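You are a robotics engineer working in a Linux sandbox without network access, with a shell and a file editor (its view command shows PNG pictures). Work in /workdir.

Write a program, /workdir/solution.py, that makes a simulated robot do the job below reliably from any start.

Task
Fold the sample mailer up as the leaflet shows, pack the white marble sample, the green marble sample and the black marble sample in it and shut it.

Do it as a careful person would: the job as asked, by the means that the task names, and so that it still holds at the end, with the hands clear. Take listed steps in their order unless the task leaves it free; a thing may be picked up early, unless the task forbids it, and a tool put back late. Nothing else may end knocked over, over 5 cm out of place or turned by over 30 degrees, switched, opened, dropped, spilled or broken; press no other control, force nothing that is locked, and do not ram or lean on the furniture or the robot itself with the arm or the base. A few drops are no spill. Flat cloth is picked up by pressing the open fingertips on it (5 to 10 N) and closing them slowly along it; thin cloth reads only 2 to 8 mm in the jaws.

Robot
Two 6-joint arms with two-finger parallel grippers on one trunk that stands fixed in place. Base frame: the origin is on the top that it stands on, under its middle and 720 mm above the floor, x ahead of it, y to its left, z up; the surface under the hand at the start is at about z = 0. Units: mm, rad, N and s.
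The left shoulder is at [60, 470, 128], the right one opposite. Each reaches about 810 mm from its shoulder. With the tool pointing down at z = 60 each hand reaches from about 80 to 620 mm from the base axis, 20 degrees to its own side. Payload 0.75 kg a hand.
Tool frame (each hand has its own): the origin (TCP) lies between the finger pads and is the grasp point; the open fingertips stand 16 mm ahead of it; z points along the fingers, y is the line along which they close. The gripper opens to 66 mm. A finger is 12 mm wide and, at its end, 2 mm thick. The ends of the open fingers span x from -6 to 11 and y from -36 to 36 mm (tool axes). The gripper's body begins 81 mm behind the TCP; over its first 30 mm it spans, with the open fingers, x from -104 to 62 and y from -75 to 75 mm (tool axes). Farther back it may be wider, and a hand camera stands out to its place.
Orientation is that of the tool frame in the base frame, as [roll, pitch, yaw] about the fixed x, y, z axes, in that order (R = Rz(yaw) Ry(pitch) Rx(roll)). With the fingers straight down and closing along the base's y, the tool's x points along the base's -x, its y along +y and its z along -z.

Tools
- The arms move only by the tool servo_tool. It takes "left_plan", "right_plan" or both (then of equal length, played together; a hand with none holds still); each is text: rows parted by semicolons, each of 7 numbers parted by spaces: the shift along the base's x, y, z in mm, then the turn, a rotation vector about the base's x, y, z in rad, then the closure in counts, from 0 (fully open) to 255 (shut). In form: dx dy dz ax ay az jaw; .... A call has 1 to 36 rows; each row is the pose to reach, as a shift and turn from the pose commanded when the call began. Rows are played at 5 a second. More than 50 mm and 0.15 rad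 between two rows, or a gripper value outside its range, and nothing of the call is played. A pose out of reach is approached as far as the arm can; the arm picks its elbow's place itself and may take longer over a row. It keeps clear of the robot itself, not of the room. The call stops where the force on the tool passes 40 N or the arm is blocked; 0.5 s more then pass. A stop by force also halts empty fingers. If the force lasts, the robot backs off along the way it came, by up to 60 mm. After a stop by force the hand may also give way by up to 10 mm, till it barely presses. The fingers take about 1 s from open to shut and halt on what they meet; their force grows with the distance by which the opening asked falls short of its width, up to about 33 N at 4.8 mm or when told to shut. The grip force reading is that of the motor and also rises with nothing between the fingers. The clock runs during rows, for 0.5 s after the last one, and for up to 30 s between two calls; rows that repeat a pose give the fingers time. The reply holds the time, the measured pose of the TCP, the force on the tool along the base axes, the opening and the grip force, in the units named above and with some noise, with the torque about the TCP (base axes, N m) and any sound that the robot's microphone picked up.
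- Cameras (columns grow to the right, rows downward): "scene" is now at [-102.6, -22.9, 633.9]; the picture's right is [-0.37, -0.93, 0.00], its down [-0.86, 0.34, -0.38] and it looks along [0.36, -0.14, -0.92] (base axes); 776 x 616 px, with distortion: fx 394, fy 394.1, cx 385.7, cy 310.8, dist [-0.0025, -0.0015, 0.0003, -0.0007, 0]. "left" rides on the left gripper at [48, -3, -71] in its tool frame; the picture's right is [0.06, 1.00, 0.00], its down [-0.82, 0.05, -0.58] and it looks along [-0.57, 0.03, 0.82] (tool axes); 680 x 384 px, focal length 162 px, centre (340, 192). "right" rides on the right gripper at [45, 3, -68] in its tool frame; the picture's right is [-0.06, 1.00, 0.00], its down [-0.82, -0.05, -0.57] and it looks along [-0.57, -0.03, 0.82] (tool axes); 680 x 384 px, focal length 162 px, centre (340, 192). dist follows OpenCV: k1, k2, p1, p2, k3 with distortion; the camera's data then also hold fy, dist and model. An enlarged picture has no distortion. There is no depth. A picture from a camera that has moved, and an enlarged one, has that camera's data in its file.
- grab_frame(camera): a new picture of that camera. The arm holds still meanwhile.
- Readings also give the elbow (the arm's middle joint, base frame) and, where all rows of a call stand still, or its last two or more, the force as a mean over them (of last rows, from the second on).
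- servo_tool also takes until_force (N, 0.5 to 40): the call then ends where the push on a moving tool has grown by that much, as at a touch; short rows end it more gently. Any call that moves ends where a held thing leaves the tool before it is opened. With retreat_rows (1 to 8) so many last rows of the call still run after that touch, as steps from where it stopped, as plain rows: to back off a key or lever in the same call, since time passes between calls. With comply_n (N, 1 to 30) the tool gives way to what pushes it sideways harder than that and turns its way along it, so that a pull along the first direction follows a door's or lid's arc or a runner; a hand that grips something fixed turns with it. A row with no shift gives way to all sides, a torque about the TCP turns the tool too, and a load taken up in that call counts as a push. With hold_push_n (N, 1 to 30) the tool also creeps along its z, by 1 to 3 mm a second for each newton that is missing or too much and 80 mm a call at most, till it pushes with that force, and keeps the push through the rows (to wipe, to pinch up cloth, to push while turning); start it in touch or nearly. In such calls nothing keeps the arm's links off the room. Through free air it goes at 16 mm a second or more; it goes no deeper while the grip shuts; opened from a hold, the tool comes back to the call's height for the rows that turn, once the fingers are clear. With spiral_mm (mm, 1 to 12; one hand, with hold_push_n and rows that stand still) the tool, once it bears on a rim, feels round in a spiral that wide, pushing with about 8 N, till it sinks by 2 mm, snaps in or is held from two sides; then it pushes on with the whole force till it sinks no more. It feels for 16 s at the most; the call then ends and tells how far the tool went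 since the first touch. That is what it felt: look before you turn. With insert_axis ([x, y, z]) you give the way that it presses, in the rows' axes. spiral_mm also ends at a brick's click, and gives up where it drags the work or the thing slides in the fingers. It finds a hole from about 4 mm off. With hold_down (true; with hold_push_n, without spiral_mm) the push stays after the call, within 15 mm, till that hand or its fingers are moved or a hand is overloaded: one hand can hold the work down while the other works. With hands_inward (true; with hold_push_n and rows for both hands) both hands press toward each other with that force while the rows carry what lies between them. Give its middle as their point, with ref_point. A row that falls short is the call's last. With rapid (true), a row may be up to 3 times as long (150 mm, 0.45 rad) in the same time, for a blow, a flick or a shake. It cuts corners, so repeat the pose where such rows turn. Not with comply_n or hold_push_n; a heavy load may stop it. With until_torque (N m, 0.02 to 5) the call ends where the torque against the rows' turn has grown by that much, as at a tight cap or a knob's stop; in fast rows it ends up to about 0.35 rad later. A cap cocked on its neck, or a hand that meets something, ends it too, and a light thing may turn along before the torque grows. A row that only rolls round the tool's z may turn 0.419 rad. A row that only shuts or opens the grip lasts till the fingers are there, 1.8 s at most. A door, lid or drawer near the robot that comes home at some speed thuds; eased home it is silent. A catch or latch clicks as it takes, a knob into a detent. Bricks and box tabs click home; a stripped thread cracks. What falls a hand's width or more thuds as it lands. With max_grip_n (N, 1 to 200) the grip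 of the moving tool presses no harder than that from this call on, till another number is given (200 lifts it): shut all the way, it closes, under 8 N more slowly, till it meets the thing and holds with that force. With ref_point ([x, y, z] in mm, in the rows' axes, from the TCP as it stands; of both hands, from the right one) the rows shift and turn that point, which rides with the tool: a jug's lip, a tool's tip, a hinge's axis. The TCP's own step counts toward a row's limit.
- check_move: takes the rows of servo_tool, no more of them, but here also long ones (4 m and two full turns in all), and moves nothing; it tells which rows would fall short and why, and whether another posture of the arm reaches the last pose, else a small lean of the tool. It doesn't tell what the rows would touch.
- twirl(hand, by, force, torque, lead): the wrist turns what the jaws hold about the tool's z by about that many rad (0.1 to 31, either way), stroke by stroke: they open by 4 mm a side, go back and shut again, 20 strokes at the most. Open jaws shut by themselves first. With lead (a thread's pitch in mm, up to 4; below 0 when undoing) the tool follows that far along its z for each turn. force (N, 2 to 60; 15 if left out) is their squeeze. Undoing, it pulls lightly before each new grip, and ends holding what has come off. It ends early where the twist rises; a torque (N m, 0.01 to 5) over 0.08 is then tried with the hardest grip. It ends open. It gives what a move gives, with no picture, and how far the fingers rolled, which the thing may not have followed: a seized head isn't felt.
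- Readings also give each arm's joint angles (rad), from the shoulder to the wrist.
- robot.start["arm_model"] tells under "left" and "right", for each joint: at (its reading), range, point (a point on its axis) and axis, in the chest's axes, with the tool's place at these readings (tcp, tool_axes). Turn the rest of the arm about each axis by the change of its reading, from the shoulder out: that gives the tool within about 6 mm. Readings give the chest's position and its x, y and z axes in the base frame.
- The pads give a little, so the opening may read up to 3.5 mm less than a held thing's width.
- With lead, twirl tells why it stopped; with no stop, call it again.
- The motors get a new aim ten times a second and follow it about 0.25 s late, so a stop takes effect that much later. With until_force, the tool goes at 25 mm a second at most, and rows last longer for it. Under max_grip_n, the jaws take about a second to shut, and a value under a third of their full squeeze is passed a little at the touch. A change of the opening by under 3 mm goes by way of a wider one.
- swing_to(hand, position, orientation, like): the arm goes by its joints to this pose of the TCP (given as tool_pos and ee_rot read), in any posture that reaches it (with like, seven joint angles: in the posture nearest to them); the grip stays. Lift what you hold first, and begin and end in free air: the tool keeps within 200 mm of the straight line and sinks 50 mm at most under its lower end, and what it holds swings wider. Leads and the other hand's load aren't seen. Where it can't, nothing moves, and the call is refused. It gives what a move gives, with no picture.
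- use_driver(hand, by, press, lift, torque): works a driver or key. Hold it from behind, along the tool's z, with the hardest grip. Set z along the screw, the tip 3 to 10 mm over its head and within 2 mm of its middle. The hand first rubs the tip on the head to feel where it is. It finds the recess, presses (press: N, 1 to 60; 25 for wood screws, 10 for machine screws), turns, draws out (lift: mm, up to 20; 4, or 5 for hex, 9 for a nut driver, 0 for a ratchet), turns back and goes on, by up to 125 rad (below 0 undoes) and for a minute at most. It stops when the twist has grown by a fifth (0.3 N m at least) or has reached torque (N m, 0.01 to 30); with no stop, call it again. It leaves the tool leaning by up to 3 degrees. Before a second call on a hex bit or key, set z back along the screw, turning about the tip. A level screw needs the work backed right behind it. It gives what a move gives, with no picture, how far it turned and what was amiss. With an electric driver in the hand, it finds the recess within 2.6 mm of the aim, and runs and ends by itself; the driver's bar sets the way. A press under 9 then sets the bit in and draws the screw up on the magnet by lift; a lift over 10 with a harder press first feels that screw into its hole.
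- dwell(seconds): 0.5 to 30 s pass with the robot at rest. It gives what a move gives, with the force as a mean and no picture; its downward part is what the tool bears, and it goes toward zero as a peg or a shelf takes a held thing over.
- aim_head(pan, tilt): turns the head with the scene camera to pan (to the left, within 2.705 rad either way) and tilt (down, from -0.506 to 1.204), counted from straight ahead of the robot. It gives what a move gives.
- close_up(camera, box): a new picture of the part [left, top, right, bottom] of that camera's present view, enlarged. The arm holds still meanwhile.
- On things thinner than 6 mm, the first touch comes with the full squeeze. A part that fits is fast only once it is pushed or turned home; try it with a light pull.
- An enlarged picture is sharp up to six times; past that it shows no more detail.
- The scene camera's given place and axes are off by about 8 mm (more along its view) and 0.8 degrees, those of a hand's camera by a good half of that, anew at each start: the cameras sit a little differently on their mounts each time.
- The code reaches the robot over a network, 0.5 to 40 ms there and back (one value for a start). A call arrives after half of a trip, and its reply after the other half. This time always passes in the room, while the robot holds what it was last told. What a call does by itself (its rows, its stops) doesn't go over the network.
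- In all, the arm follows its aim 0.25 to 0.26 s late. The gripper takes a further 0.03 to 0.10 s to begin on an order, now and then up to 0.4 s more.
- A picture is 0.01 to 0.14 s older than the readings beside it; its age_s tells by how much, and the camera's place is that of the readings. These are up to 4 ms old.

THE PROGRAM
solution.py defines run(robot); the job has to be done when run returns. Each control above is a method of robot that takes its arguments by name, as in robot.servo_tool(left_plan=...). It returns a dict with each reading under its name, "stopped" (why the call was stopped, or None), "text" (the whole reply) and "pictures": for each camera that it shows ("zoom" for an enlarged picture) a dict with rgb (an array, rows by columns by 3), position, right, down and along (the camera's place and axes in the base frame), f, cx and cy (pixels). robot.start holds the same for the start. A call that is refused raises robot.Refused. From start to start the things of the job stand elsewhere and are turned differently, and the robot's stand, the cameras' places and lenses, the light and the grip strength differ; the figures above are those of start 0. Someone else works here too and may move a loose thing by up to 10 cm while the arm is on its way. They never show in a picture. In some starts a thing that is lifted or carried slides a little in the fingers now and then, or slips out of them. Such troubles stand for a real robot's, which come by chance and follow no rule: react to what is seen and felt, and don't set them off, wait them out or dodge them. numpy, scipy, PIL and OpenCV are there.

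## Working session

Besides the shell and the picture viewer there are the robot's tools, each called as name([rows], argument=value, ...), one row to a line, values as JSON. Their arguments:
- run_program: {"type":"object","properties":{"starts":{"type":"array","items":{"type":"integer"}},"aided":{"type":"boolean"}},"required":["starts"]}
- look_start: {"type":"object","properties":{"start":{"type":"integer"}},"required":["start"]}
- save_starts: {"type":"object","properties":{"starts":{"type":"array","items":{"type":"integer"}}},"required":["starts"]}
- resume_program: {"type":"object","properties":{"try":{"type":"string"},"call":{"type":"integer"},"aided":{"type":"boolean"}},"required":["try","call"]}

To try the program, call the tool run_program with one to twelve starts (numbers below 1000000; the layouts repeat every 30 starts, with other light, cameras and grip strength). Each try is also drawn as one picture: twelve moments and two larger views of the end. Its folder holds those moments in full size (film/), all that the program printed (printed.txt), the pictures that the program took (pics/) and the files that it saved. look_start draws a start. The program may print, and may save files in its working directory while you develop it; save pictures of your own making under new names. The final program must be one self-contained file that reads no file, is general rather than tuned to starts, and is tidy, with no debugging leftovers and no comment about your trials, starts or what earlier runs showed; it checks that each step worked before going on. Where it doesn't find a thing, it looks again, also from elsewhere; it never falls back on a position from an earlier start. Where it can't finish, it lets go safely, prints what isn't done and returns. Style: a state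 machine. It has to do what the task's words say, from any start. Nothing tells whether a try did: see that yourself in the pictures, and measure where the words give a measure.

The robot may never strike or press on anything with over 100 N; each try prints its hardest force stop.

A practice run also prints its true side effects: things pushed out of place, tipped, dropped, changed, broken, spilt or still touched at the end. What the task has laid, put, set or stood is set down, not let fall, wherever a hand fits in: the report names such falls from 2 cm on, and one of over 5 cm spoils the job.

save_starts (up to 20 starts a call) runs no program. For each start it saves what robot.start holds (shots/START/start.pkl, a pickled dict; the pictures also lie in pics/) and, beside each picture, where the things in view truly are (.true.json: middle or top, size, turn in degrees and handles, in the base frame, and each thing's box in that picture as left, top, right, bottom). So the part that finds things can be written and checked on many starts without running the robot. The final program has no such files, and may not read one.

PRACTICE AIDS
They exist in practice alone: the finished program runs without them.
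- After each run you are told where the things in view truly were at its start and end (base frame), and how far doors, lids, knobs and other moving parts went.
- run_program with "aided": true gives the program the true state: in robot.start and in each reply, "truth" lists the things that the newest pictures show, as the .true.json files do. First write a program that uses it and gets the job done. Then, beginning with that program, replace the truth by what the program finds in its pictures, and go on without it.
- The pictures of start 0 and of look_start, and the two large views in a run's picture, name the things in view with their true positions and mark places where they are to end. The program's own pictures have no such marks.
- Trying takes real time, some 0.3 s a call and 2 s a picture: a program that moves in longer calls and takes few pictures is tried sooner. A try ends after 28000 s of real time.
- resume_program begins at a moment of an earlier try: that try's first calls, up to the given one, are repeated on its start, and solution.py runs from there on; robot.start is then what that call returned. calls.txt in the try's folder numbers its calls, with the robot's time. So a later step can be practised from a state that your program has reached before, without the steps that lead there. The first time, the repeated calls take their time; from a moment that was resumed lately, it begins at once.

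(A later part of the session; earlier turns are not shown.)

```bash
cd /workdir; dev/L 059_start84 0 9999 220; dev/L 059_start85 0 9999 220 | head -60
```

```text
/workdir/runs/059_start84
#0 t0 STATE survey cpu 0
#5 t4 look (50.6 -264.5 -18) bare 47 
#5 t4 true (64 -270 -18) 
#6 t4 samples green 0.96 (313.6 27.3 89.9) white 0.95 (232.5 -25.2 0.2) black 0.94 (274 118.9 141.9)
#6 t4 true (246 -31 -180) (326 21 91) (285 112 -38)
#6 t4 STATE clear_table cpu 3
#7 t4 samples green 0.95 (313.8 27.4 90.2) white 0.95 (232.6 -25.4 -0.5) black 0.93 (273.7 118.6 142)
#7 t4 true (246 -31 -180) (326 21 91) (285 112 -38)
#9 t11 samples green 0.92 (334.7 20.5 92.1) black 0.90 (291.8 109.9 143.7) black 0.76 (371.5 147.7 32.8) black 0.71 (281.3 19.1 120.5)
#9 t11 true (246 -31 -180) (326 21 91) (285 112 -38)
#11 t15 samples green 0.96 (313.6 27.3 89.9) white 0.94 (232.7 -25.3 0.4) black 0.93 (273.7 118.6 142)
#11 t15 true (246 -31 -180) (326 21 91) (285 112 -38)
#11 t15 FAILED pick:1301<park:1352<clear_table:1383 the cameras do not agree on the black sample
#11 t15 STATE clear_table cpu 6
#12 t15 samples green 0.96 (313.6 27.4 90) white 0.95 (232.5 -25.6 -0.3) black 0.93 (273.9 118.8 141.8)
#12 t15 true (246 -31 -180) (326 21 91) (285 112 -38)
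#14 t22 samples black 0.91 (273.4 118.5 144.2) green 0.79 (316.2 29.5 90.9) black 0.77 (373.6 149.1 32.5)
#14 t22 true (246 -31 -180) (326 21 91) (285 112 -38)
#16 t23 samples black 0.92 (273.2 118.8 144.2) green 0.73 (315.7 31.6 91.4)
#16 t23 true (246 -31 -180) (326 21 91) (285 112 -38)
#38 t51 STATE clear_table cpu 9
#39 t51 samples green 0.96 (313.8 27.4 90) white 0.95 (232.4 -25.3 0.3) black 0.90 (4.4 273 88.3)
#39 t51 true (246 -31 -180) (326 21 91) (17 264 -91)
#41 t57 samples green 0.94 (308.8 25 92.2) black 0.83 (250.6 -38.6 93.8) black 0.78 (392.7 -30.1 115.5)
#41 t57 true (246 -31 -180) (326 21 91) (17 264 -91)
#43 t59 samples green 0.96 (308.6 25.3 92.1) black 0.78 (383.4 -19.5 117.9) black 0.78 (248.2 -30.9 84.1)
#43 t59 true (246 -31 -180) (326 21 91) (17 264 -91)
#66 t86 STATE clear_table cpu 11
#67 t86 samples green 0.93 (65.1 275 88.6) white 0.93 (232.8 -25.3 -0) black 0.88 (5.3 273 88.9)
#67 t86 true (246 -31 -180) (77 265 89) (17 264 -91)
#70 t95 samples white 0.96 (222.4 -22.1 0.7) black 0.77 (166.4 -102.9 22.5)
#70 t95 true (246 -31 -180) (77 265 89) (17 264 -91)
#72 t97 samples white 0.96 (221.9 -22 1.5) black 0.80 (174.3 46.9 159.7) black 0.77 (178.4 -90.8 27.3)
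#72 t97 true (246 -31 -180) (77 265 89) (17 264 -91)
#92 t124 STATE clear_table cpu 14
#93 t124 samples white 0.95 (124.8 273 89.4) green 0.93 (65.4 275 89.4) black 0.89 (5.3 273 88.8)
#93 t124 true (136 264 -91) (77 265 89) (17 264 -91)
#93 t124 STATE fetch_blank cpu 15
#94 t124 look (50.5 -264.7 -18) bare 45 
#94 t124 true (64 -270 -18) 
#111 t147 STATE fetch_blank cpu 17
#112 t147 look (92 -143.2 -19.3) bare 66 
#112 t147 true (105 -149 -19) 
#132 t173 MOVED leaflet [ 564. -251. 133.] [ 566. -251. 133.]
#132 t173 STATE fetch_blank cpu 18
#133 t173 look (197.9 -17.6 30.3) bare 69 
#133 t173 true (210 -24 31) 
#148 t192 STATE fetch_blank cpu 19
#149 t192 look (197.8 -0.4 37.3) bare 66 
#149 t192 true (210 -7 38) 
#149 t192 STATE calibrate_arms cpu 20
#150 t192 look (197.7 -0.2 37.2) bare 58 
#150 t192 true (210 -7 38) 
#163 t213 cal left 6 miss 0.44 [ 5.4 -7.8 4.5 9.7 2.7 -25. ] [-6.8 2.1 -0.2]
#165 t218 cal left 7 miss 0.43 [ 5.1 -8.1 4.3 10.3 1.9 -25.8] [-6.9 2.2 -0.3]
#167 t224 cal left 8 miss 0.44 [ 5.3 -6.8 3.1 10.4 1.5 -25.6] [-6.8 2.7 -0. ]
#169 t227 cal left 9 miss 0.44 [ 4.6 -8.7 6.1 10.5 0.7 -26.1] [-6.9 1.8 0.2]
#182 t250 cal right 6 miss 0.37 [ 6.1 3.7 1.4 -5.6 38.9 -31.3] [-0.3 -1.1 1. ]
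#184 t255 cal right 7 miss 0.42 [ 6.2 1.4 3.3 -6.2 39.5 -31.1] [-0.5 -0.6 0.9]
#186 t261 cal right 8 miss 0.51 [ 6. -0.4 5.3 -6.7 39.7 -30.6] [-0.5 0.3 0.4]
#188 t264 cal right 9 miss 0.43 [ 6.8 -0.3 5. -7. 39.5 -30.2] [-0.2 0.1 -0.1]
#189 t268 STATE front_wall cpu 22
#190 t268 look (198.4 -6.1 37.5) bare 69 f=-0
#190 t268 true (210 -7 38) 
#209 t307 STATE front_wall cpu 23
#210 t307 look (198.1 -5.4 37.6) bare 30 f=34
#210 t307 true (209 -7 38) 
#221 t328 !! front_wall:1435 stopped in row 18 (left hand): force at 40 N 
#231 t345 STATE front_wall cpu 24
#232 t345 look (217 14.5 40.9) bare 0 f=93
#232 t345 true (228 13 41) 
#245 t370 wait front_wall:1436 rfe=-66 fw=157 lfe=-66
#249 t381 STATE front_wall cpu 25
#250 t381 look (219.2 16.2 40.9) bare 0 f=89
#250 t381 true (230 15 41) 
#250 t381 STATE back_wall cpu 26
#251 t381 look (219.3 15.9 41) bare 0 b=0
#251 t381 true (230 15 41) 
#288 t438 wait lift_back_wall:1474<back_wall:1451 rfe=-34 fw=92 bw=103
#295 t451 STATE back_wall cpu 28
#296 t451 look (213.4 8.8 42) bare 0 b=50
#296 t451 true (224 7 42) l=1 tf=2
#312 t478 wait bend_back_wall:1493<back_wall:1453 bw=147 rbe=-25 rfe=-34 fw=92 lbe=-25
#317 t491 STATE back_wall cpu 29
#318 t491 look (213.1 9.1 42.2) bare 102 b=84
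#318 t491 true (224 7 42) l=1 lbe=-9 tf=2
#318 t491 STATE turn_mailer cpu 30
#319 t491 look (213 9.1 42.1) bare 0 b=84 lfe=-31 lbe=-11 rfe=-31 rbe=-10
#319 t491 true (224 7 42) l=1 lbe=-9 tf=2
#336 t515 STATE turn_mailer cpu 31
#337 t515 look (219.7 -0.9 5.4) bare 0 b=77 lfe=-31 lbe=-11 rfe=-32 rbe=-8
#337 t515 true (230 -3 5) lbe=-9
#351 t534 STATE turn_mailer cpu 33
#352 t534 look (215 -1.3 0.8) bare 0 b=77 lfe=-31 lbe=-10 rfe=-33 rbe=-8
#352 t534 true (226 -3 1) lbe=-9
#352 t534 STATE ears cpu 33
#353 t534 look (214.9 -1.2 0.7) bare 0 b=77 lfe=-31 lbe=-10 rfe=-33 rbe=-9
#353 t534 true (226 -3 1) lbe=-9
#371 t570 wait ears:1527 lfe=134 fw=84 bw=77 rfe=-34
#374 t574 look (220.3 -13 -3.1) bare 0 lfe=75
#374 t574 true (231 -14 -3) bw=77 fw=84 lfe=77 rbe=-9 rfe=-34
#380 t591 wait ears:1527 fw=84 lfe=77 bw=77 rfe=-34
#384 t605 STATE ears cpu 36
#385 t605 look (219.4 -7.1 -3.5) bare 0 b=76 lfe=75 lbe=2 rfe=-34 rbe=-9
#385 t605 true (230 -9 -4) 
#403 t637 wait ears:1527 lbe=135 fw=84 lfe=77 bw=78 rfe=-34
#407 t651 STATE ears cpu 37
#408 t651 look (219.6 -6.9 -3.4) bare 0 b=77 lfe=76 lbe=77 rfe=-35 rbe=-9
#408 t651 true (230 -8 -4) 
#427 t687 wait ears:1527 rfe=-140 fw=92 lfe=77 lbe=77 bw=77
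#430 t691 look (258.3 10.2 25.1) bare 4 rfe=112
#430 t691 true (267 10 26) bw=77 fw=92 lbe=77 lfe=77 rfe=-82
#437 t709 wait ears:1527 rfe=-140 fw=92 lfe=77 lbe=77 bw=76
#441 t723 STATE ears cpu 39
#442 t723 look (248.9 10.2 31) bare 364 b=75 lfe=-39 lbe=86 rfe=133 rbe=-0
#442 t723 true (259 8 31) lbe=77 tf=2
#446 t733 !! ears:1518 right hand out of reach, approached as far as the arm can: row 1 (row 1: joint 6 at its end (1 is at the shoulder); short by 4 mm and 0.017 rad)
#464 t762 wait ears:1527 lfe=137 fw=87 lbe=77 bw=76 rfe=-83
#467 t766 look (250.3 9.5 31.7) bare 216 lfe=79
#467 t766 true (260 9 31) bw=76 fw=87 lbe=77 lfe=81 rbe=-9 rfe=-83
#468 t770 !! ears:1534 right hand out of reach, approached as far as the arm can: row 12 (row 12: joint 6 at its end (1 is at the shoulder); short by 25 mm and 0.017 rad)
#480 t793 STATE ears cpu 41
#481 t793 look (248.4 9.6 31.1) bare 0 b=75 lfe=74 lbe=76 rfe=131 rbe=-9
#481 t793 true (260 8 31) lbe=77 tf=2
#500 t825 wait ears:1527 rbe=128 fw=87 lfe=81 lbe=77 bw=80 rfe=-83
#503 t837 STATE ears cpu 43
#504 t837 look (248 9.8 31) bare 0 b=79 lfe=72 lbe=76 rfe=133 rbe=74
#504 t837 true (259 8 31) lbe=77 tf=2
#504 t837 STATE side_walls cpu 44
#505 t837 look (248.3 10.4 30.8) bare 2 b=80 lo=-2 lt=-2 li=1 ro=-0 rt=2 ri=1
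#505 t837 true (259 8 31) lbe=77 tf=2
#511 t854 !! recentre:1572<side_walls:1548 left hand out of reach, approached as far as the arm can: row 10 (row 10: joint 6 at its end (1 is at the shoulder); short by 4 mm and 0.07 rad)
#517 t868 STATE side_walls cpu 45
#518 t868 look (231.5 8.7 14.5) bare 350 b=77 lo=-6 lt=1 li=-3 ro=28 rt=-21 ri=-9
#518 t868 true (247 4 17) lbe=77
#520 t879 !! grip_front_wall:1579<recentre:1570<side_walls:1548 left hand out of reach, approached as far as the arm can: row 16 (row 16: joint 6 at its end (1 is at the shoulder); short by 7 mm and 0.017 rad)
#521 t880 !! grip_front_wall:1579<recentre:1570<side_walls:1548 left hand out of reach, approached as far as the arm can: row 1 (row 1: joint 6 at its end (1 is at the shoulder); short by 5 mm and 0.017 rad)
#526 t886 !! recentre:1572<side_walls:1548 left hand out of reach, approached as far as the arm can: row 2 (row 2: joint 6 at its end (1 is at the shoulder); short by 8 mm and 0.052 rad)
#527 t886 !! free_front_wall:1585<recentre:1573<side_walls:1548 left hand out of reach, approached as far as the arm can: row 1 (row 1: joint 6 at its end (1 is at the shoulder); short by 5 mm and 0.122 rad)
#528 t888 !! free_front_wall:1587<recentre:1573<side_walls:1548 left hand out of reach, approached as far as the arm can: row 1 (row 1: joint 6 at its end (1 is at the shoulder); short by 18 mm and 0.122 rad)
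#534 t901 STATE side_walls cpu 46
#535 t901 look (223 7.2 10.6) bare 1130 b=77 lo=-10 lt=-0 li=-2 ro=36 rt=-12 ri=-17
#535 t901 true (241 0 15) lbe=77
#536 t906 !! grip_front_wall:1579<recentre:1570<side_walls:1548 left hand out of reach, approached as far as the arm can: row 19 (row 19: joint 6 at its end (1 is at the shoulder); short by 5 mm and 0.035 rad)
#537 t907 !! grip_front_wall:1579<recentre:1570<side_walls:1548 left hand out of reach, approached as far as the arm can: row 1 (row 1: joint 6 at its end (1 is at the shoulder); short by 6 mm and 0.017 rad)
#538 t908 !! grip_front_wall:1579<recentre:1570<side_walls:1548 left hand out of reach, approached as far as the arm can: row 1 (row 1: joint 6 at its end (1 is at the shoulder); short by 5 mm and 0.017 rad)
#539 t909 !! grip_front_wall:1579<recentre:1570<side_walls:1548 left hand out of reach, approached as far as the arm can: row 1 (row 1: joint 6 at its end (1 is at the shoulder); short by 3 mm and 0.017 rad)
#540 t909 !! grip_front_wall:1580<recentre:1570<side_walls:1548 left hand out of reach, approached as far as the arm can: row 1 (row 1: joint 6 at its end (1 is at the shoulder); short by 9 mm and 0.017 rad)
#545 t917 STATE side_walls cpu 47
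#546 t917 look (229.6 1.2 14.9) bare 0 b=78 lo=-2 lt=7 li=-1 ro=3 rt=-2 ri=-5
#546 t917 true (241 0 15) lbe=77
#551 t933 !! recentre:1572<side_walls:1548 left hand out of reach, approached as far as the arm can: row 1 (row 1: joint 6 at its end (1 is at the shoulder); short by 4 mm and 0.052 rad)
#557 t947 STATE side_walls cpu 48
#558 t947 look (226.8 2.1 14.7) bare 131 b=77 lo=-2 lt=-3 li=5 ro=18 rt=6 ri=-36
#558 t947 true (240 0 16) lbe=77
#564 t963 !! recentre:1572<side_walls:1548 left hand out of reach, approached as far as the arm can: row 1 (row 1: joint 6 at its end (1 is at the shoulder); short by 8 mm and 0.052 rad)
#565 t963 !! free_front_wall:1585<recentre:1573<side_walls:1548 left hand out of reach, approached as far as the arm can: row 1 (row 1: joint 6 at its end (1 is at the shoulder); short by 9 mm and 0.122 rad)
#566 t964 !! free_front_wall:1587<recentre:1573<side_walls:1548 left hand out of reach, approached as far as the arm can: row 1 (row 1: joint 6 at its end (1 is at the shoulder); short by 18 mm and 0.122 rad)
#572 t978 STATE side_walls cpu 49
#573 t978 look (224.8 -0.9 15) bare 66 b=76 lo=4 lt=-15 li=8 ro=13 rt=25 ri=-52
#573 t978 true (238 -2 15) lbe=77
#578 t993 !! recentre:1572<side_walls:1548 left hand out of reach, approached as far as the arm can: row 1 (row 1: joint 6 at its end (1 is at the shoulder); short by 4 mm and 0.035 rad)
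#584 t1007 STATE side_walls cpu 51
#585 t1007 look (220.6 -0.3 14.3) bare 327 b=76 lo=4 lt=-14 li=-3 ro=28 rt=12 ri=-59
#585 t1007 true (236 -3 16) lbe=77
#590 t1022 !! recentre:1572<side_walls:1548 left hand out of reach, approached as far as the arm can: row 1 (row 1: joint 6 at its end (1 is at the shoulder); short by 11 mm and 0.035 rad)
#596 t1036 STATE side_walls cpu 52
#597 t1036 look (214.7 -5 12.6) bare 1858 b=14 lo=-1 lt=-4 li=0 ro=41 rt=6 ri=-54
#597 t1036 true (233 -3 16) lbe=77
#599 t1036 look (220.5 -2.2 15.7) bare 0 b=76 lo=5 lt=-15 li=4 ro=3 rt=53 ri=-58
#599 t1036 true (233 -3 16) lbe=77
#605 t1054 !! recentre:1572<side_walls:1548 left hand out of reach, approached as far as the arm can: row 2 (row 2: joint 6 at its end (1 is at the shoulder); short by 4 mm and 0.052 rad)
#611 t1067 END cpu 54
#611 t1067 true (231 -3 15) lbe=77
#611 t1067 [('(136 264 -91)', 8, 0, ((-23), (282))), ('(77 265 89)', 8, 0, ((-79), (299))), ('(17 264 -91)', 8, 0, ((-138), (313)))]
/workdir/runs/059_start85
#0 t0 STATE survey cpu 0
#5 t4 look (18.4 -192.7 -25) bare 53 
#5 t4 true (18 -180 -26) 
#6 t4 samples green 0.95 (324.6 -124 174) white 0.93 (188 -111.9 126) black 0.93 (120.8 45.9 19.1) black 0.79 (216.6 361.4 -0.4)
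#6 t4 true (190 -102 125) (326 -115 -7) (124 56 19)
#6 t4 STATE clear_table cpu 3
#7 t4 samples green 0.95 (324.8 -124 174.1) white 0.93 (187.9 -111.8 125.8) black 0.92 (120.6 45.9 19.2) black 0.79 (216.7 361.2 -0.7) black 0.72 (69.6 375.1 -0.3)
#7 t4 true (190 -102 125) (326 -115 -7) (124 56 19)
#9 t12 samples black 0.87 (126.7 53.2 17.1) black 0.80 (146.8 140.5 44.2)
#9 t12 true (190 -102 125) (326 -115 -7) (124 56 19)
#11 t13 samples black 0.86 (125.5 53.1 17.1) black 0.72 (146.5 132 42.1)
#11 t13 true (190 -102 125) (326 -115 -7) (124 56 19)
#30 t40 STATE clear_table cpu 5
#31 t40 samples green 0.95 (324.9 -124 174.4) black 0.95 (-9.4 253.8 92.3) white 0.93 (187.9 -111.8 125.7) black 0.79 (216.7 361.3 -0.5)
#31 t40 true (190 -102 125) (326 -115 -7) (-4 265 -88)
#34 t50 samples white 0.93 (190.8 -104.1 123.6) black 0.71 (93.3 -114 150.3) black 0.70 (225.1 -25.7 52.3)
#34 t50 true (190 -102 125) (326 -115 -7) (-4 265 -88)
#36 t52 samples white 0.89 (190.7 -104.2 122.7)
#36 t52 true (190 -102 125) (326 -115 -7) (-4 265 -88)
#56 t80 STATE clear_table cpu 8
#57 t80 samples black 0.95 (-9 253.6 92.7) green 0.95 (324.7 -124 174) white 0.93 (47.9 254.8 93.5) black 0.79 (216.5 361.4 -0.4)
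#57 t80 true (54 265 -87) (326 -115 -7) (-4 265 -88)
#60 t90 samples black 0.71 (257.7 -188.4 15)
#60 t90 true (54 265 -87) (326 -115 -7) (-4 265 -88)
#63 t97 samples green 0.95 (324.9 -124 174.1) black 0.95 (-9 253.9 92.6) white 0.93 (47.7 254.6 93.2) black 0.79 (216.7 361.2 -0.3) black 0.71 (73.5 375.4 0.6)
#63 t97 true (54 265 -87) (326 -115 -7) (-4 265 -88)
#63 t97 FAILED pick:1301<park:1352<clear_table:1383 the cameras do not agree on the green sample
#68 t105 STATE clear_table cpu 12
#69 t105 samples green 0.95 (324.8 -123.9 174.1) black 0.95 (-9 253.6 92.6) white 0.93 (47.9 254.7 93.6) black 0.79 (216.5 361.4 -0.4)
#69 t105 true (54 265 -87) (326 -115 -7) (-4 265 -88)
#72 t114 samples black 0.74 (258.6 -189.8 15.1)
#72 t114 true (54 265 -87) (326 -115 -7) (-4 265 -88)
#74 t115 samples black 0.72 (291.5 -34.2 143.2)
#74 t115 true (54 265 -87) (326 -115 -7) (-4 265 -88)
#74 t115 FAILED look_closely:1290<pick:1303<park:1352<clear_table:1383 the green sample is not where it was seen
#80 t126 STATE clear_table cpu 14
#81 t126 samples black 0.95 (-9 253.7 92.7) green 0.95 (324.7 -124 174) white 0.94 (47.9 254.7 93.2) black 0.79 (216.7 361.2 -0.3)
#81 t126 true (54 265 -87) (326 -115 -7) (-4 265 -88)
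#84 t136 samples black 0.72 (258.1 -188.7 15.7)
#84 t136 true (54 265 -87) (326 -115 -7) (-4 265 -88)
#86 t137 samples black 0.73 (301.9 -37.7 143.6)
#86 t137 true (54 265 -87) (326 -115 -7) (-4 265 -88)
#86 t137 FAILED look_closely:1290<pick:1303<park:1352<clear_table:1383 the green sample is not where it was seen
#92 t149 STATE clear_table cpu 17
#93 t149 samples black 0.95 (-9 253.5 92.6) green 0.95 (324.7 -123.8 173.8) white 0.94 (47.7 254.8 94) black 0.79 (216.6 361.4 -0.3) black 0.70 (71.7 375.5 0.7)
#93 t149 true (54 265 -87) (326 -115 -7) (-4 265 -88)
#96 t158 samples black 0.70 (258 -188 15.5)
#96 t158 true (54 265 -87) (326 -115 -7) (-4 265 -88)
#98 t160 samples black 0.74 (300.4 -37 144.3)
#98 t160 true (54 265 -87) (326 -115 -7) (-4 265 -88)
#98 t160 FAILED look_closely:1290<pick:1303<park:1352<clear_table:1383 the green sample is not where it was seen
#104 t171 STATE clear_table cpu 19
#105 t171 samples green 0.95 (324.8 -123.9 174.1) black 0.95 (-9 253.7 92.6) white 0.94 (47.7 254.7 93.4) black 0.80 (216.2 361.3 -0.3) black 0.70 (71.7 375.5 0.7)
#105 t171 true (54 265 -87) (326 -115 -7) (-4 265 -88)
#108 t180 samples black 0.74 (258.1 -189.5 15)
#108 t180 true (54 265 -87) (326 -115 -7) (-4 265 -88)
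#110 t182 samples black 0.73 (302.5 -38.1 143.2)
#110 t182 true (54 265 -87) (326 -115 -7) (-4 265 -88)
#110 t182 FAILED look_closely:1290<pick:1303<park:1352<clear_table:1383 the green sample is not where it was seen
```

```bash
cd /workdir; dev/T 059_start84 408 431 230; cat src/f_moves.py
```

```text
#408 t651 look:1238<ears:1512 close_up
#409 t658 ears:1518 | l [-13.1 211.7 96.5] e[1.5 -0.2 -1.3] F[-2 2 -0] g0.2
#410 t659 ears:1518 | l [-13 190 85] e[1.6 0.1 -1.8] F[-1 2 0] g0.2
#411 t660 ears:1518 | l [-13 190 85] e[2.2 0.3 0.1] F[1 -0 -2] g0.2
#412 t660 ears:1518 | l [-13 190 85] e[0.5 0.2 0.2] F[1 -1 -1] g0.2
#413 t663 hold_down:1260<ears:1519 | l [-13 25 15] e[2.8 0.2 -0.1] F[1 -0 1] g0.2
#414 t664 hold_down:1260<ears:1519 | l [-13 25 15] e[2.5 0.4 -0.1] F[1 -3 0] g0.2
#415 t664 hold_down:1260<ears:1519 | l [-13 25 15] e[1.8 0.5 0.3] F[2 -2 -1] g0.2
#416 t665 hold_down:1260<ears:1519 | l [-13 25 15] e[-1.5 0.3 -2.1] F[-2 3 1] g0.2
#417 t666 hold_down:1261<ears:1519 | l [-13 25 6] e[-1 0.1 -1.6] F[0 1 2] g0.2
#418 t667 hold_down:1262<ears:1519 | l [-13 25 3.5] e[-0.2 -0.6 0.8] F[-1 1 8] g0.2
#419 t668 hold_down:1263<ears:1519 | l [-13 25 4.3] e[-0.2 -0.6 -0.2] F[-0 1 19] g0.2
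#420 t674 ears:1524 | r [-90.6 -154.7 75.3] e[-0.9 -0.9 -0.9] F[-1 -3 -0] g0.2
#421 t675 ears:1524 | r [-96.6 -146 18] e[-1.7 0.8 1.6] F[0 1 0] g0.2
#422 t676 ears:1524 | r [-96.6 -146 18] e[-0.4 0 0.4] F[1 1 -1] g0.2
#423 t677 ears:1525 | r [-96.6 -111 18] e[-13.8 -3.6 -1.1] F[-7 -9 4] g0.2
#424 t681 ears:1526 | r [-26.7 -57.6 18] e[-6.5 -0.5 0.8] F[-2 -8 4] g0.2
#426 t687 ears:1527 grab_frame
#427 t687 ears:1527 grab_frame
#428 t690 ears:1528 | r [-25.3 -154.4 48] e[-0.4 0.5 0.4] F[1 2 -2] g0.2
#429 t691 ears:1532 | r [0 -160 190] e[0.9 -1.3 0.2] F[0 -0 -2] g0.2
#430 t691 look_by_hand:1249<ears:1533 grab_frame
#431 t698 ears:1524 | r [92 -149.5 18] e[-1.2 0.3 1] F[0 1 2] g0.2


# ---------------------------------------------------------------- poses at the mailer

HOME = {'left': Pose((230, 400, 200), DOWN), 'right': Pose((280, -420, 230), DOWN)}
RIM_Z, LID_LENGTH, LID_AT = 59.5, TUCK_U - LID_U, 59.


def from_side(hand, lean, roll, toward=-90):
    """Axes of a hand that leans in from its own side of the mailer; the right hand mirrors the left."""
    return leaning(lean, toward, roll) if hand == 'left' else leaning(lean, -toward, 180 - roll)


def beside(hand, u, v, z):
    """A point on the hand's own side of the mailer."""
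    return vec(u, SIDE[hand] * v, z)


def sweep(first, last, steps):
    return np.linspace(first, last, steps + 1)[1:]


class Crease:
    """A crease seen along its length. Its panel folds from flat toward the heading `inward`."""

    def __init__(self, u, v, inward, z=CARD / 2):
        self.at, self.inward = vec(u, v, z), vec(cos(inward), sin(inward), 0)

    def along(self, angle):
        return UP * sin(angle) - self.inward * cos(angle)

    def facing(self, angle):
        return UP * cos(angle) + self.inward * sin(angle)

    def point(self, radius, angle, ahead=0):
        return self.at + radius * self.along(angle) + ahead * self.facing(angle)


class Lever:
    """One hand's lower fingertip on arcs about a crease. The other hand, if it presses down, braces against it."""

    def __init__(self, body, frame, hand, crease, axes, gap=OPEN, brace=.5):
        self.body, self.frame, self.hand, self.crease = body, frame, hand, crease
        self.axes, self.gap, self.brace, self.offset = axes, gap, brace, np.zeros(3)

    def pose(self, radius, angle, inward=0, onward=0, ahead=0):
        """The fingertip at a place on the arc, pushing toward the crease and onward round it."""
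        upper = self.axes[:, 1] * np.sign(self.axes[2, 1])
        return Pose(self.crease.point(radius, angle, ahead) + self.gap / 2 * upper + self.offset, self.axes,
                    self.gap, onward * self.crease.facing(angle) - inward * self.crease.along(angle))

    def follow(self, places, **manner):
        paths = {self.hand: [self.pose(*place) for place in places]}
        holder = self.body.arms[OTHER[self.hand]].goal
        if self.brace and holder.push[2] < 0:
            paths[OTHER[self.hand]] = [Pose(push=holder.push[2] * UP - self.brace * pose.push * (1, 1, 0))
                                       for pose in paths[self.hand]]
        self.body.move(self.frame, **paths, **manner)

    def pry_up(self, length, force, radius, angle):
        """Catch the flat panel's edge and lift it, then slip under the panel and raise it to the angle."""
        self.body.travel(self.frame, 60, **{self.hand: self.pose(length + 3.5, 0, ahead=14)})
        self.body.move(self.frame, step=5, **{self.hand: self.pose(length + 3.5, 0, ahead=2)})
        self.body.touch_down(self.hand)
        self.offset = (self.body.arms[self.hand].at - self.pose(length, 0).at) * UP
        self.follow([(length + 3.5, 0, 4, -3.5), (length, 0, force, -4), (length, 0, force, -2)], step=2, linger=1)
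        self.follow([(length, a, force, 3 * min(a / 14, 1)) for a in sweep(0, 32, 12)], step=4)
        self.follow([(length, 32), (length + 10, 32), (length + 12, 8), (length + 10, 1, 0, -1)], step=8)
        self.follow([(length + 5, 1, 0, -1), (length - 7, 2)], step=4)
        self.follow([(np.interp(a, (0, 40), (length - 7, radius)), a, 2 * max(0, 1 - a / 60),
                      np.interp(a, (0, 14, 30, 60), (0, 2, 2, .8))) for a in sweep(0, angle, angle // 6)], step=6)


def ear_pose(hand, end, angle, force=0):
    """The shut fingertips behind an ear that stands at the angle. `end` is -1 at the front and 1 at the back."""
    along, behind = beside(hand, -end * sin(angle), cos(angle), 0), beside(hand, end * cos(angle), sin(angle), 0)
    radius = np.interp(angle, (0, 90, 140), (34, 42, 32 if end > 0 else 40))
    axes = from_side(hand, 50, 0, np.interp(angle, (0, 60), (-98, -86))) if end > 0 else from_side(hand, 48, 165, -98)
    return Pose(beside(hand, end * WALL_U, EAR_V, 18) + radius * along + (3.5 + 4 * abs(cos(angle))) * behind,
                axes, SHUT, -force * behind)


def front_wall_pose(hand, inward=0, gap=SHUT):
    """The fingers on both faces of the front wall."""
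    return Pose(beside(hand, inward - WALL_U, 48, 34), from_side(hand, 16, 90), gap)


def straddle(hand, v, z, lean, gap, push=(0, 0)):
    """The hand across its side wall, with the inner fingertip at v and z."""
    return Pose(beside(hand, -15, v + gap / 2 * cos(lean), z - gap / 2 * sin(lean)), from_side(hand, lean, 180),
                gap, beside(hand, 0, *push))


def rolling_pose(hand, angle):
    """The inner finger on the side wall's inner half, turned so far from upright; the outer finger backs the wall."""
    radius, behind = np.interp(angle, (0, 90, 180), (47, 41, 42)), np.interp(angle, (0, 90), (3, 1.5))
    v = np.interp(angle, (0, 90), (WALL_V, WALL_V - 7)) - radius * sin(angle) + behind * cos(angle)
    lean = np.interp(angle, (90, 150, 160), (22, 4, 0))
    return straddle(hand, v, RIM_Z + radius * cos(angle) + behind * sin(angle), lean,
                    min(OPEN, (np.interp(angle, (120, 160), (96, 94)) - v) / cos(lean)),
                    (-2 * cos(angle) * (angle < 90), -2 * sin(angle) * (angle < 130)))


def wing_pose(hand, angle, gap, lid_at=LID_AT):
    """The fingers on both faces of a wing of the upright lid."""
    return Pose(beside(hand, lid_at - 27 * sin(angle), WING_V + 27 * cos(angle), 122),
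                from_side(hand, 30, -90, angle - 90), gap)


def fork_pose(hand, u, v, gap):
    """The fingers on both faces of the upright lid, from its side."""
    return Pose(beside(hand, u, v, 118), from_side(hand, 60, 90), gap)


def closing_lean(lid):
    return np.interp(lid, (20, 70), (0, 28))


def closing_pose(hand, lid, tuck, radius, slack=0):
    """One fingertip on the lid and the other on the tuck flap, so far from the crease between them."""
    hinge = Crease(WALL_U + 2, SIDE[hand] * 8, 180, RIM_Z)
    edge = Crease(*hinge.point(LID_LENGTH, 90 + lid)[:2], 180, hinge.point(LID_LENGTH, 90 + lid)[2])
    on_tuck, lean = edge.point(radius, 90 + lid + tuck, -1.5), closing_lean(lid)
    across, normal = vec(cos(lean), 0, sin(lean)), -hinge.facing(90 + lid)
    gap = ((edge.at - on_tuck) @ normal + 1.5) / (across @ normal) + slack
    return Pose(on_tuck + gap / 2 * across, rot_y(-lean) @ from_side(hand, 20, -90), gap)


def opening_for(frame, others):
    """How wide the fingers may stand round the sample at the frame without meeting the other samples."""
    points = [frame.local(point) for other in others for point in other.world(SAMPLE_RIM)]
    return float(np.clip(2 * (min([99] + [abs(v) for u, v, _ in points if abs(u) < 20]) - 11), 46, 58))


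def sample_grip(pitch=7, bank=0):
    """The hold on a sample, in the sample's frame."""
    return Pose((-4, 0, 5), rot_x(bank) @ leaning(pitch, 0, 90))


def above(pose, height):
    return Pose(pose.at + height * UP, pose.axes, pose.gap)


def short_of(pose, distance):
    return Pose(pose.at - distance * pose.axes[:, 2], pose.axes, pose.gap)
```

```bash
cd /workdir; cat src/a_base.py
```

```text
"""Fold the sample mailer, pack the three marble samples in it and shut it.

Units are mm, N and, unless a name says otherwise, degrees. The mailer's frame has its origin under the
middle of the base panel, with u toward the lid, v to the left and z up.
"""
import re

import cv2
import numpy as np
from scipy.spatial.transform import Rotation

HANDS = ('left', 'right')
SIDE = {'left': 1, 'right': -1}
OTHER = {'left': 'right', 'right': 'left'}
UP, DOWN = np.array([0., 0., 1.]), np.diag([-1., 1., -1.])
OPEN, SHUT = 66., 0.
TIP_AHEAD, WRIST_BEHIND = 16., 216.
SLIDING_FRICTION = .55


class Failed(Exception):
    """A step did not work."""


# ---------------------------------------------------------------- geometry

def vec(*values):
    return np.array(values, float)


def turn(rotvec):
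    return cv2.Rodrigues(np.asarray(rotvec, float))[0]


def turn_of(matrix):
    return Rotation.from_matrix(matrix).as_rotvec()


def rot_x(angle):
    return turn([np.radians(angle), 0, 0])


def rot_y(angle):
    return turn([0, np.radians(angle), 0])


def rot_z(angle):
    return turn([0, 0, np.radians(angle)])


def cos(angle):
    return np.cos(np.radians(angle))


def sin(angle):
    return np.sin(np.radians(angle))


def wrap(angle, period=360):
    return (angle + period / 2) % period - period / 2


def norm(vector):
    return float(np.linalg.norm(vector))


def leaning(lean, toward, roll=0):
    """Tool axes whose fingers point down and, by `lean`, toward the heading `toward`.

    With no roll the fingers close in the plane of the lean.
    """
    return rot_z(toward) @ rot_y(-lean) @ rot_z(roll + 90) @ DOWN


class Frame:
    """A place on the table."""

    def __init__(self, x=0., y=0., yaw=0.):
        self.x, self.y, self.yaw = x, y, yaw
        self.origin, self.axes = vec(x, y, 0), rot_z(yaw)

    def world(self, points):
        return np.asarray(points, float) @ self.axes.T + self.origin

    def local(self, points):
        return (np.asarray(points, float) - self.origin) @ self.axes

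    def moved(self, step):
        return Frame(self.x + step[0], self.y + step[1], self.yaw + step[2])

    def step_to(self, goal):
        return vec(goal.x - self.x, goal.y - self.y, wrap(goal.yaw - self.yaw))

    def near(self, goal, distance, angle=180):
        step = self.step_to(goal)
        return norm(step[:2]) <= distance and abs(step[2]) <= angle


# ---------------------------------------------------------------- arms

class Pose:
    """Where the point between the fingertips is to be, the opening, and the force it is to put forth."""

    def __init__(self, at=None, axes=None, gap=None, push=(0, 0, 0)):
        self.at = None if at is None else np.array(at, float)
        self.axes, self.gap, self.push = axes, gap, np.array(push, float)

    def after(self, last, frame):
        return Pose(last.at if self.at is None else frame.world(self.at),
                    last.axes if self.axes is None else frame.axes @ self.axes,
                    last.gap if self.gap is None else self.gap, frame.axes @ self.push)

    def toward(self, goal, share):
        return Pose(self.at + share * (goal.at - self.at),
                    turn(share * turn_of(goal.axes @ self.axes.T)) @ self.axes,
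                    self.gap + share * (goal.gap - self.gap), self.push + share * (goal.push - self.push))


class Arm:
    """An arm's kinematics, its calibration and what it was last told."""
    JOINTS = [0, 1, 3, 4, 5, 6]
    STIFFNESS = vec(72, 200, 130, 40, 110, 10)

    def __init__(self, hand, start):
        model, chest = start['arm_model'][hand], vec(0, 0, 128)
        self.hand = hand
        self.zero = np.array(model['at'])[self.JOINTS]
        self.range = np.array(model['range'])[self.JOINTS]
        self.points = np.array(model['point'])[self.JOINTS] + chest
        self.shafts = np.array(model['axis'])[self.JOINTS]
        self.shafts /= np.linalg.norm(self.shafts, axis=1)[:, None]
        self.tcp = np.array(model['tcp']) + chest
        self.tool = Rotation.from_matrix(np.array(model['tool_axes']).T).as_matrix()
        self.joint_error, self.shift, self.mount = np.zeros(6), np.zeros(3), np.zeros(6)
        self.heading = np.zeros(6)
        self.read(start)
        self.rebase(self.gap)

    def read(self, reply):
        key = self.hand + '_'
        self.read_at = vec(*reply[key + 'tool_pos'])
        self.read_axes = Rotation.from_euler('xyz', reply[key + 'ee_rot']).as_matrix()
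        self.joints = np.array(reply[key + 'joint angles'])[self.JOINTS]
        self.force, self.torque = vec(*reply[key + 'contact_force']), vec(*reply[key + 'ft_torque'])
        self.gap = reply[key + 'finger_gap']
        self.correct()

    def correct(self):
        """Work out where the fingertips truly are."""
        at, axes, _ = self.forward(self.joints)
        true_at, true_axes, _ = self.forward(self.joints + self.joint_error)
        self.axes = true_axes @ axes.T @ self.read_axes
        self.at = self.read_at + true_at - at + self.shift + TIP_AHEAD * self.axes[:, 2]

    def adopt(self, shift):
        """Take the fingertips to be so far from where they were thought to be."""
        self.shift = self.shift + shift
        self.goal = Pose(self.goal.at + shift, self.goal.axes, self.goal.gap)
        self.correct()

    def rebase(self, gap):
        """Take the measured pose as the commanded one, as the robot does after a stop."""
        self.told = self.read_at, self.read_axes
        self.goal = Pose(self.at, self.axes, gap)
        self.bias = np.zeros(6)
        self.unsure = True

    def forward(self, joints):
        axes, offset, points, shafts = np.eye(3), np.zeros(3), [], []
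        for point, shaft, angle in zip(self.points, self.shafts, joints - self.zero):
            points.append(axes @ point + offset)
            shafts.append(axes @ shaft)
            step = turn(shaft * angle)
            offset = axes @ (point - step @ point) + offset
            axes = axes @ step
        at, shafts = axes @ self.tcp + offset, np.array(shafts)
        return at, axes @ self.tool, np.vstack([np.cross(shafts, at - np.array(points)).T, shafts.T])

    def inverse(self, at, axes, joints):
        joints = np.array(joints)
        for _ in range(40):
            now, now_axes, jacobian = self.forward(joints)
            miss = np.r_[at - now, 200 * cv2.Rodrigues(axes @ now_axes.T)[0].ravel()]
            jacobian[3:] *= 200
            step = np.linalg.solve(jacobian.T @ jacobian + 10 * np.eye(6), jacobian.T @ miss)
            size = np.abs(step).max()
            joints += step * min(1, .3 / max(size, 1e-9))
            if size < 2e-5:
                break
        return joints

    def joints_for(self, pose, near):
        """The joint readings at which the fingertips are truly at the pose."""
        at = pose.at - TIP_AHEAD * pose.axes[:, 2] - self.shift
        return self.inverse(at, pose.axes, near + self.joint_error) - self.joint_error

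    def lag(self, joints, heading, push):
        """How far the joints stay behind their aim from weight, friction and a push at the tips."""
        _, axes, jacobian = self.forward(joints)
        lever = -(jacobian[2] + np.cross(jacobian[3:].T, -130 * axes[:, 2])[:, 2])
        rising = vec(-4, .024 * lever[1] - 5.2, 2, .1 * lever[3] - 4, .1 * lever[4] - 2.6, -5)
        falling = vec(4, .086 * lever[1] - 6.9, .029 * lever[2] + 8.8, .1 * lever[3] + 4, .1 * lever[4] + 3, 5)
        torque = jacobian[:3].T @ push + jacobian[3:].T @ np.cross(TIP_AHEAD * axes[:, 2], push)
        return ((rising + falling + heading * (rising - falling)) / 2 - torque / self.STIFFNESS) * 1e-3

    def aims(self, poses):
        """The poses to command so that the fingertips pass through the given ones."""
        joints = rest = self.inverse(self.read_at, self.read_axes, self.joints)
        aims = []
        for pose in poses:
            joints = self.joints_for(pose, joints)
            moving = np.abs(joints - rest) > .0012
            self.heading = np.where(moving, np.sign(joints - rest), self.heading)
            rest = np.where(moving, joints, rest)
            aims.append(self.forward(joints - self.lag(joints, self.heading, pose.push) + self.bias)[:2])
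        return aims

    def posture(self, pose):
        """The joint readings for a pose, with the wrist bent down and no joint wound past half a turn."""
        wrist = pose.at - WRIST_BEHIND * pose.axes[:, 2] - self.shift
        reach = wrist - self.points[0]
        joints = vec(np.arctan2(reach[1], reach[0]) * self.shafts[0, 2], 0, 1.5, 0, 0, 0)
        for _ in range(15):
            at, axes, jacobian = self.forward(joints)
            lever = (TIP_AHEAD - WRIST_BEHIND) * axes[:, 2]
            slopes = jacobian[:3, :3] + np.cross(jacobian[3:, :3].T, lever).T
            joints[:3] += np.clip(np.linalg.lstsq(slopes, wrist - at - lever, rcond=1e-2)[0], -.25, .25)
        basis = np.c_[jacobian[3:, 3:5], np.cross(*jacobian[3:, 3:5].T)]
        joints[3:] = Rotation.from_matrix(basis.T @ pose.axes @ axes.T @ basis).as_euler('XYX')
        return joints - self.joint_error

    def miss(self):
        """How far each joint is from its goal."""
        now = self.inverse(self.read_at, self.read_axes, self.joints)
        return self.joints_for(self.goal, now) - now

    def reckon_told(self):
        """In free air, recover the commanded pose from the measured one."""
        now = self.inverse(self.read_at, self.read_axes, self.joints)
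        self.told = self.forward(now - self.lag(now, self.heading, np.zeros(3)))[:2]
        self.unsure = False

    def after_stop(self):
        """Recover the commanded pose from the measured one and the load on the joints."""
        now = self.inverse(self.read_at, self.read_axes, self.joints)
        self.told = self.forward(now - self.lag(now, np.zeros(6), -self.force))[:2]
        self.bias, self.unsure = np.zeros(6), True


class Body:
    """The robot's two arms, moved in the calibrated frame. A move that is stopped raises Failed."""
    MAX_ROWS = 28

    def __init__(self, robot):
        self.robot = robot
        self.arms = {hand: Arm(hand, robot.start) for hand in HANDS}
        self.heard = ''

    def call(self, control, **arguments):
        try:
            reply = getattr(self.robot, control)(**arguments)
        except self.robot.Refused as refusal:
            raise Failed('the robot refused %s: %s' % (control, refusal))
        if 'left_tool_pos' in reply:
            for arm in self.arms.values():
                arm.read(reply)
        self.heard += str(reply.get('heard') or '')
        return reply

    def picture(self, camera):
        return self.call('grab_frame', camera=camera)['pictures'][camera]

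    def wait(self, seconds):
        self.call('dwell', seconds=seconds)

    def swing(self, hand, pose):
        """Go by the joints through free air; this also fixes the commanded pose."""
        arm = self.arms[hand]
        gap, tcp = arm.goal.gap, pose.at - TIP_AHEAD * pose.axes[:, 2]
        reply = self.call('swing_to', hand=hand, position=list(tcp), like=list(np.insert(arm.posture(pose), 2, 0)),
                          orientation=list(Rotation.from_matrix(pose.axes).as_euler('xyz')))
        arm.rebase(gap)
        if reply['stopped']:
            raise Failed('the %s arm was stopped on its way' % hand)
        arm.told, arm.goal, arm.unsure = (tcp, pose.axes), Pose(pose.at, pose.axes, gap), False

    def move(self, frame=Frame(), step=35, turn_step=5.5, linger=0, squeeze=None, **paths):
        """Take one hand or both through poses given in the frame, and linger for so many rows at the last."""
        paths = {hand: path if isinstance(path, list) else [path] for hand, path in paths.items()}
        rows = {hand: [] for hand in paths}
        last = {hand: self.arms[hand].goal for hand in paths}
        for poses in zip(*paths.values()):
            goals = {hand: pose.after(last[hand], frame) for hand, pose in zip(paths, poses)}
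            count = max(max(norm(goal.at - last[hand].at) / step,
                            np.degrees(norm(turn_of(goal.axes @ last[hand].axes.T))) / turn_step,
                            norm(goal.push - last[hand].push) / 5) for hand, goal in goals.items())
            count = max(1, int(np.ceil(count - 1e-6)))
            for hand, goal in goals.items():
                rows[hand] += [last[hand].toward(goal, (k + 1) / count) for k in range(count)]
            last = goals
        rows = {hand: poses + [poses[-1]] * linger for hand, poses in rows.items()}
        for k in range(0, len(next(iter(rows.values()))), self.MAX_ROWS):
            self.play({hand: poses[k:k + self.MAX_ROWS] for hand, poses in rows.items()},
                      {'max_grip_n': squeeze} if squeeze else {})

    def play(self, rows, options):
        """Play rows of poses in one call. If the call ends because the fingers lost touch, play the rest anew."""
        aims = {hand: [self.arms[hand].told] + self.arms[hand].aims(poses) for hand, poses in rows.items()}
        plans, sources = {hand + '_plan': [] for hand in rows}, []
        for k in range(len(next(iter(rows.values())))):
            steps = {hand: (aim[k + 1][0] - aim[k][0], turn_of(aim[k + 1][1] @ aim[k][1].T))
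                     for hand, aim in aims.items()}
            parts = 1 + int(max(max(norm(shift) / 48, norm(twist) / .14) for shift, twist in steps.values()))
            sources += [k] * parts
            for hand, (shift, twist) in steps.items():
                (at, axes), (from_at, from_axes) = aims[hand][0], aims[hand][k]
                jaw = round(255 * np.clip(1 - rows[hand][k].gap / OPEN, 0, 1))
                for share in np.arange(1, parts + 1) / parts:
                    row = *(from_at + share * shift - at), *turn_of(turn(share * twist) @ from_axes @ axes.T)
                    plans[hand + '_plan'].append(' '.join('%.4f' % x for x in row) + ' %d' % jaw)
        reply = self.call('servo_tool', **{key: '; '.join(plan) for key, plan in plans.items()}, **options)
        for hand, poses in rows.items():
            self.arms[hand].told, self.arms[hand].goal = aims[hand][-1], poses[-1]
        trouble = reply['stopped']
        for hand, arm in self.arms.items():
            short = hand + ' hand out of reach' in reply['text']
            if reply['stopped'] or short:
                arm.after_stop()
            if short and norm(arm.at - arm.goal.at) > 15:
                trouble = trouble or 'the %s hand fell short' % hand
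        if not trouble:
            return
        row = re.search(r'stopped in row (\d+)', reply['text'])
        if 'left the tool' in reply['text'] and row:
            first = max(1, sources[min(int(row[1]), len(sources)) - 1])
            count = sources[-1] + 1 - first
            rest = {hand: rows[hand][first:] if hand in rows else [arm.goal] * count for hand, arm in self.arms.items()}
            return self.play(rest, options) if count else None
        for arm in self.arms.values():
            arm.goal = Pose(arm.at, arm.axes, SHUT if arm.goal.gap < 1 and arm.gap < 40 else arm.gap)
        raise Failed('a hand was stopped: %s' % trouble)

    def route(self, hand, frame, pose, height):
        """The way to a pose over the given height, with the wrist's joints turning evenly."""
        arm = self.arms[hand]
        goal = pose.after(arm.goal, frame)
        ends = [Pose((*end.at[:2], max(end.at[2], height)), end.axes) for end in (arm.goal, goal)]
        first, last = arm.joints_for(ends[0], arm.joints), arm.posture(ends[1])
        way = [Pose(ends[0].at)]
        for share in np.linspace(0, 1, 7)[1:]:
            axes = arm.forward(first + share * (last - first) + arm.joint_error)[1]
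            way.append(Pose(ends[0].at + share * (ends[1].at - ends[0].at), axes, goal.gap))
        return way + [Pose(goal.at, goal.axes)]

    def travel(self, frame=Frame(), height=0, exact=True, **poses):
        """Take one hand or both through free air to poses given in the frame."""
        self.move(step=45, turn_step=7, **{hand: self.route(hand, frame, pose, height) for hand, pose in poses.items()})
        if exact:
            self.settle(*poses)

    def settle(self, *hands, within=1.2):
        """In free air, take out what the joints' friction has left of the way."""
        for attempt in range(3):
            off = [hand for hand in hands if norm(self.arms[hand].at - self.arms[hand].goal.at) > within]
            for hand in hands:
                arm = self.arms[hand]
                if arm.unsure or (hand in off and norm(arm.at - arm.goal.at) > 4):
                    arm.reckon_told()
                    arm.bias = np.zeros(6)
                elif hand in off and attempt:
                    arm.bias += np.clip(.7 * arm.miss(), -.015, .015)
            if not off:
                break
            self.move(**{hand: Pose() for hand in off})
        for hand in hands:
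            self.arms[hand].bias = np.zeros(6)

    def touch_down(self, *hands):
        """Sink until the fingertips, or what they hold, bear on something."""
        sinking = [self.arms[hand] for hand in hands]
        for _ in range(18):
            heights = {arm: arm.at[2] for arm in sinking}
            self.move(**{arm.hand: Pose(arm.goal.at - 2.5 * UP) for arm in sinking})
            for arm, height in heights.items():
                if arm.force[2] > np.interp(height - arm.at[2], (1, 2.5), (5, 16)):
                    arm.goal = Pose((*arm.goal.at[:2], arm.at[2]), arm.goal.axes, arm.goal.gap)
                    sinking.remove(arm)
            if not sinking:
                return
        raise Failed('the fingers met nothing to bear on')

    def press(self, hand, force):
        """Press down where the fingertips are."""
        arm = self.arms[hand]
        self.move(linger=1, **{hand: Pose((*arm.goal.at[:2], arm.at[2]), push=-force * UP)})

    def rub(self, force, **goals):
        """Slide to poses while pressing down, at whatever height the fingertips have met the table."""
        paths = {}
        for hand, goal in goals.items():
            arm = self.arms[hand]
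            way = vec(*(goal.at - arm.goal.at)[:2], 0)
            push = force * (SLIDING_FRICTION * way / max(norm(way), 3) - UP)
            paths[hand] = [Pose(vec(*arm.goal.at[:2], arm.at[2]) + share * way, axes, push=push)
                           for share, axes in ((.2, None), (1, goal.axes))]
        self.move(step=12, **paths)

    def lift(self, height, *hands):
        """Stop pressing and rise by so much."""
        self.move(**{hand: [Pose(), Pose(self.arms[hand].goal.at + height * UP)] for hand in hands})

    def draw_back(self, hand, distance):
        """Retreat along the fingers."""
        goal = self.arms[hand].goal
        self.move(**{hand: Pose(goal.at - distance * goal.axes[:, 2])})
```

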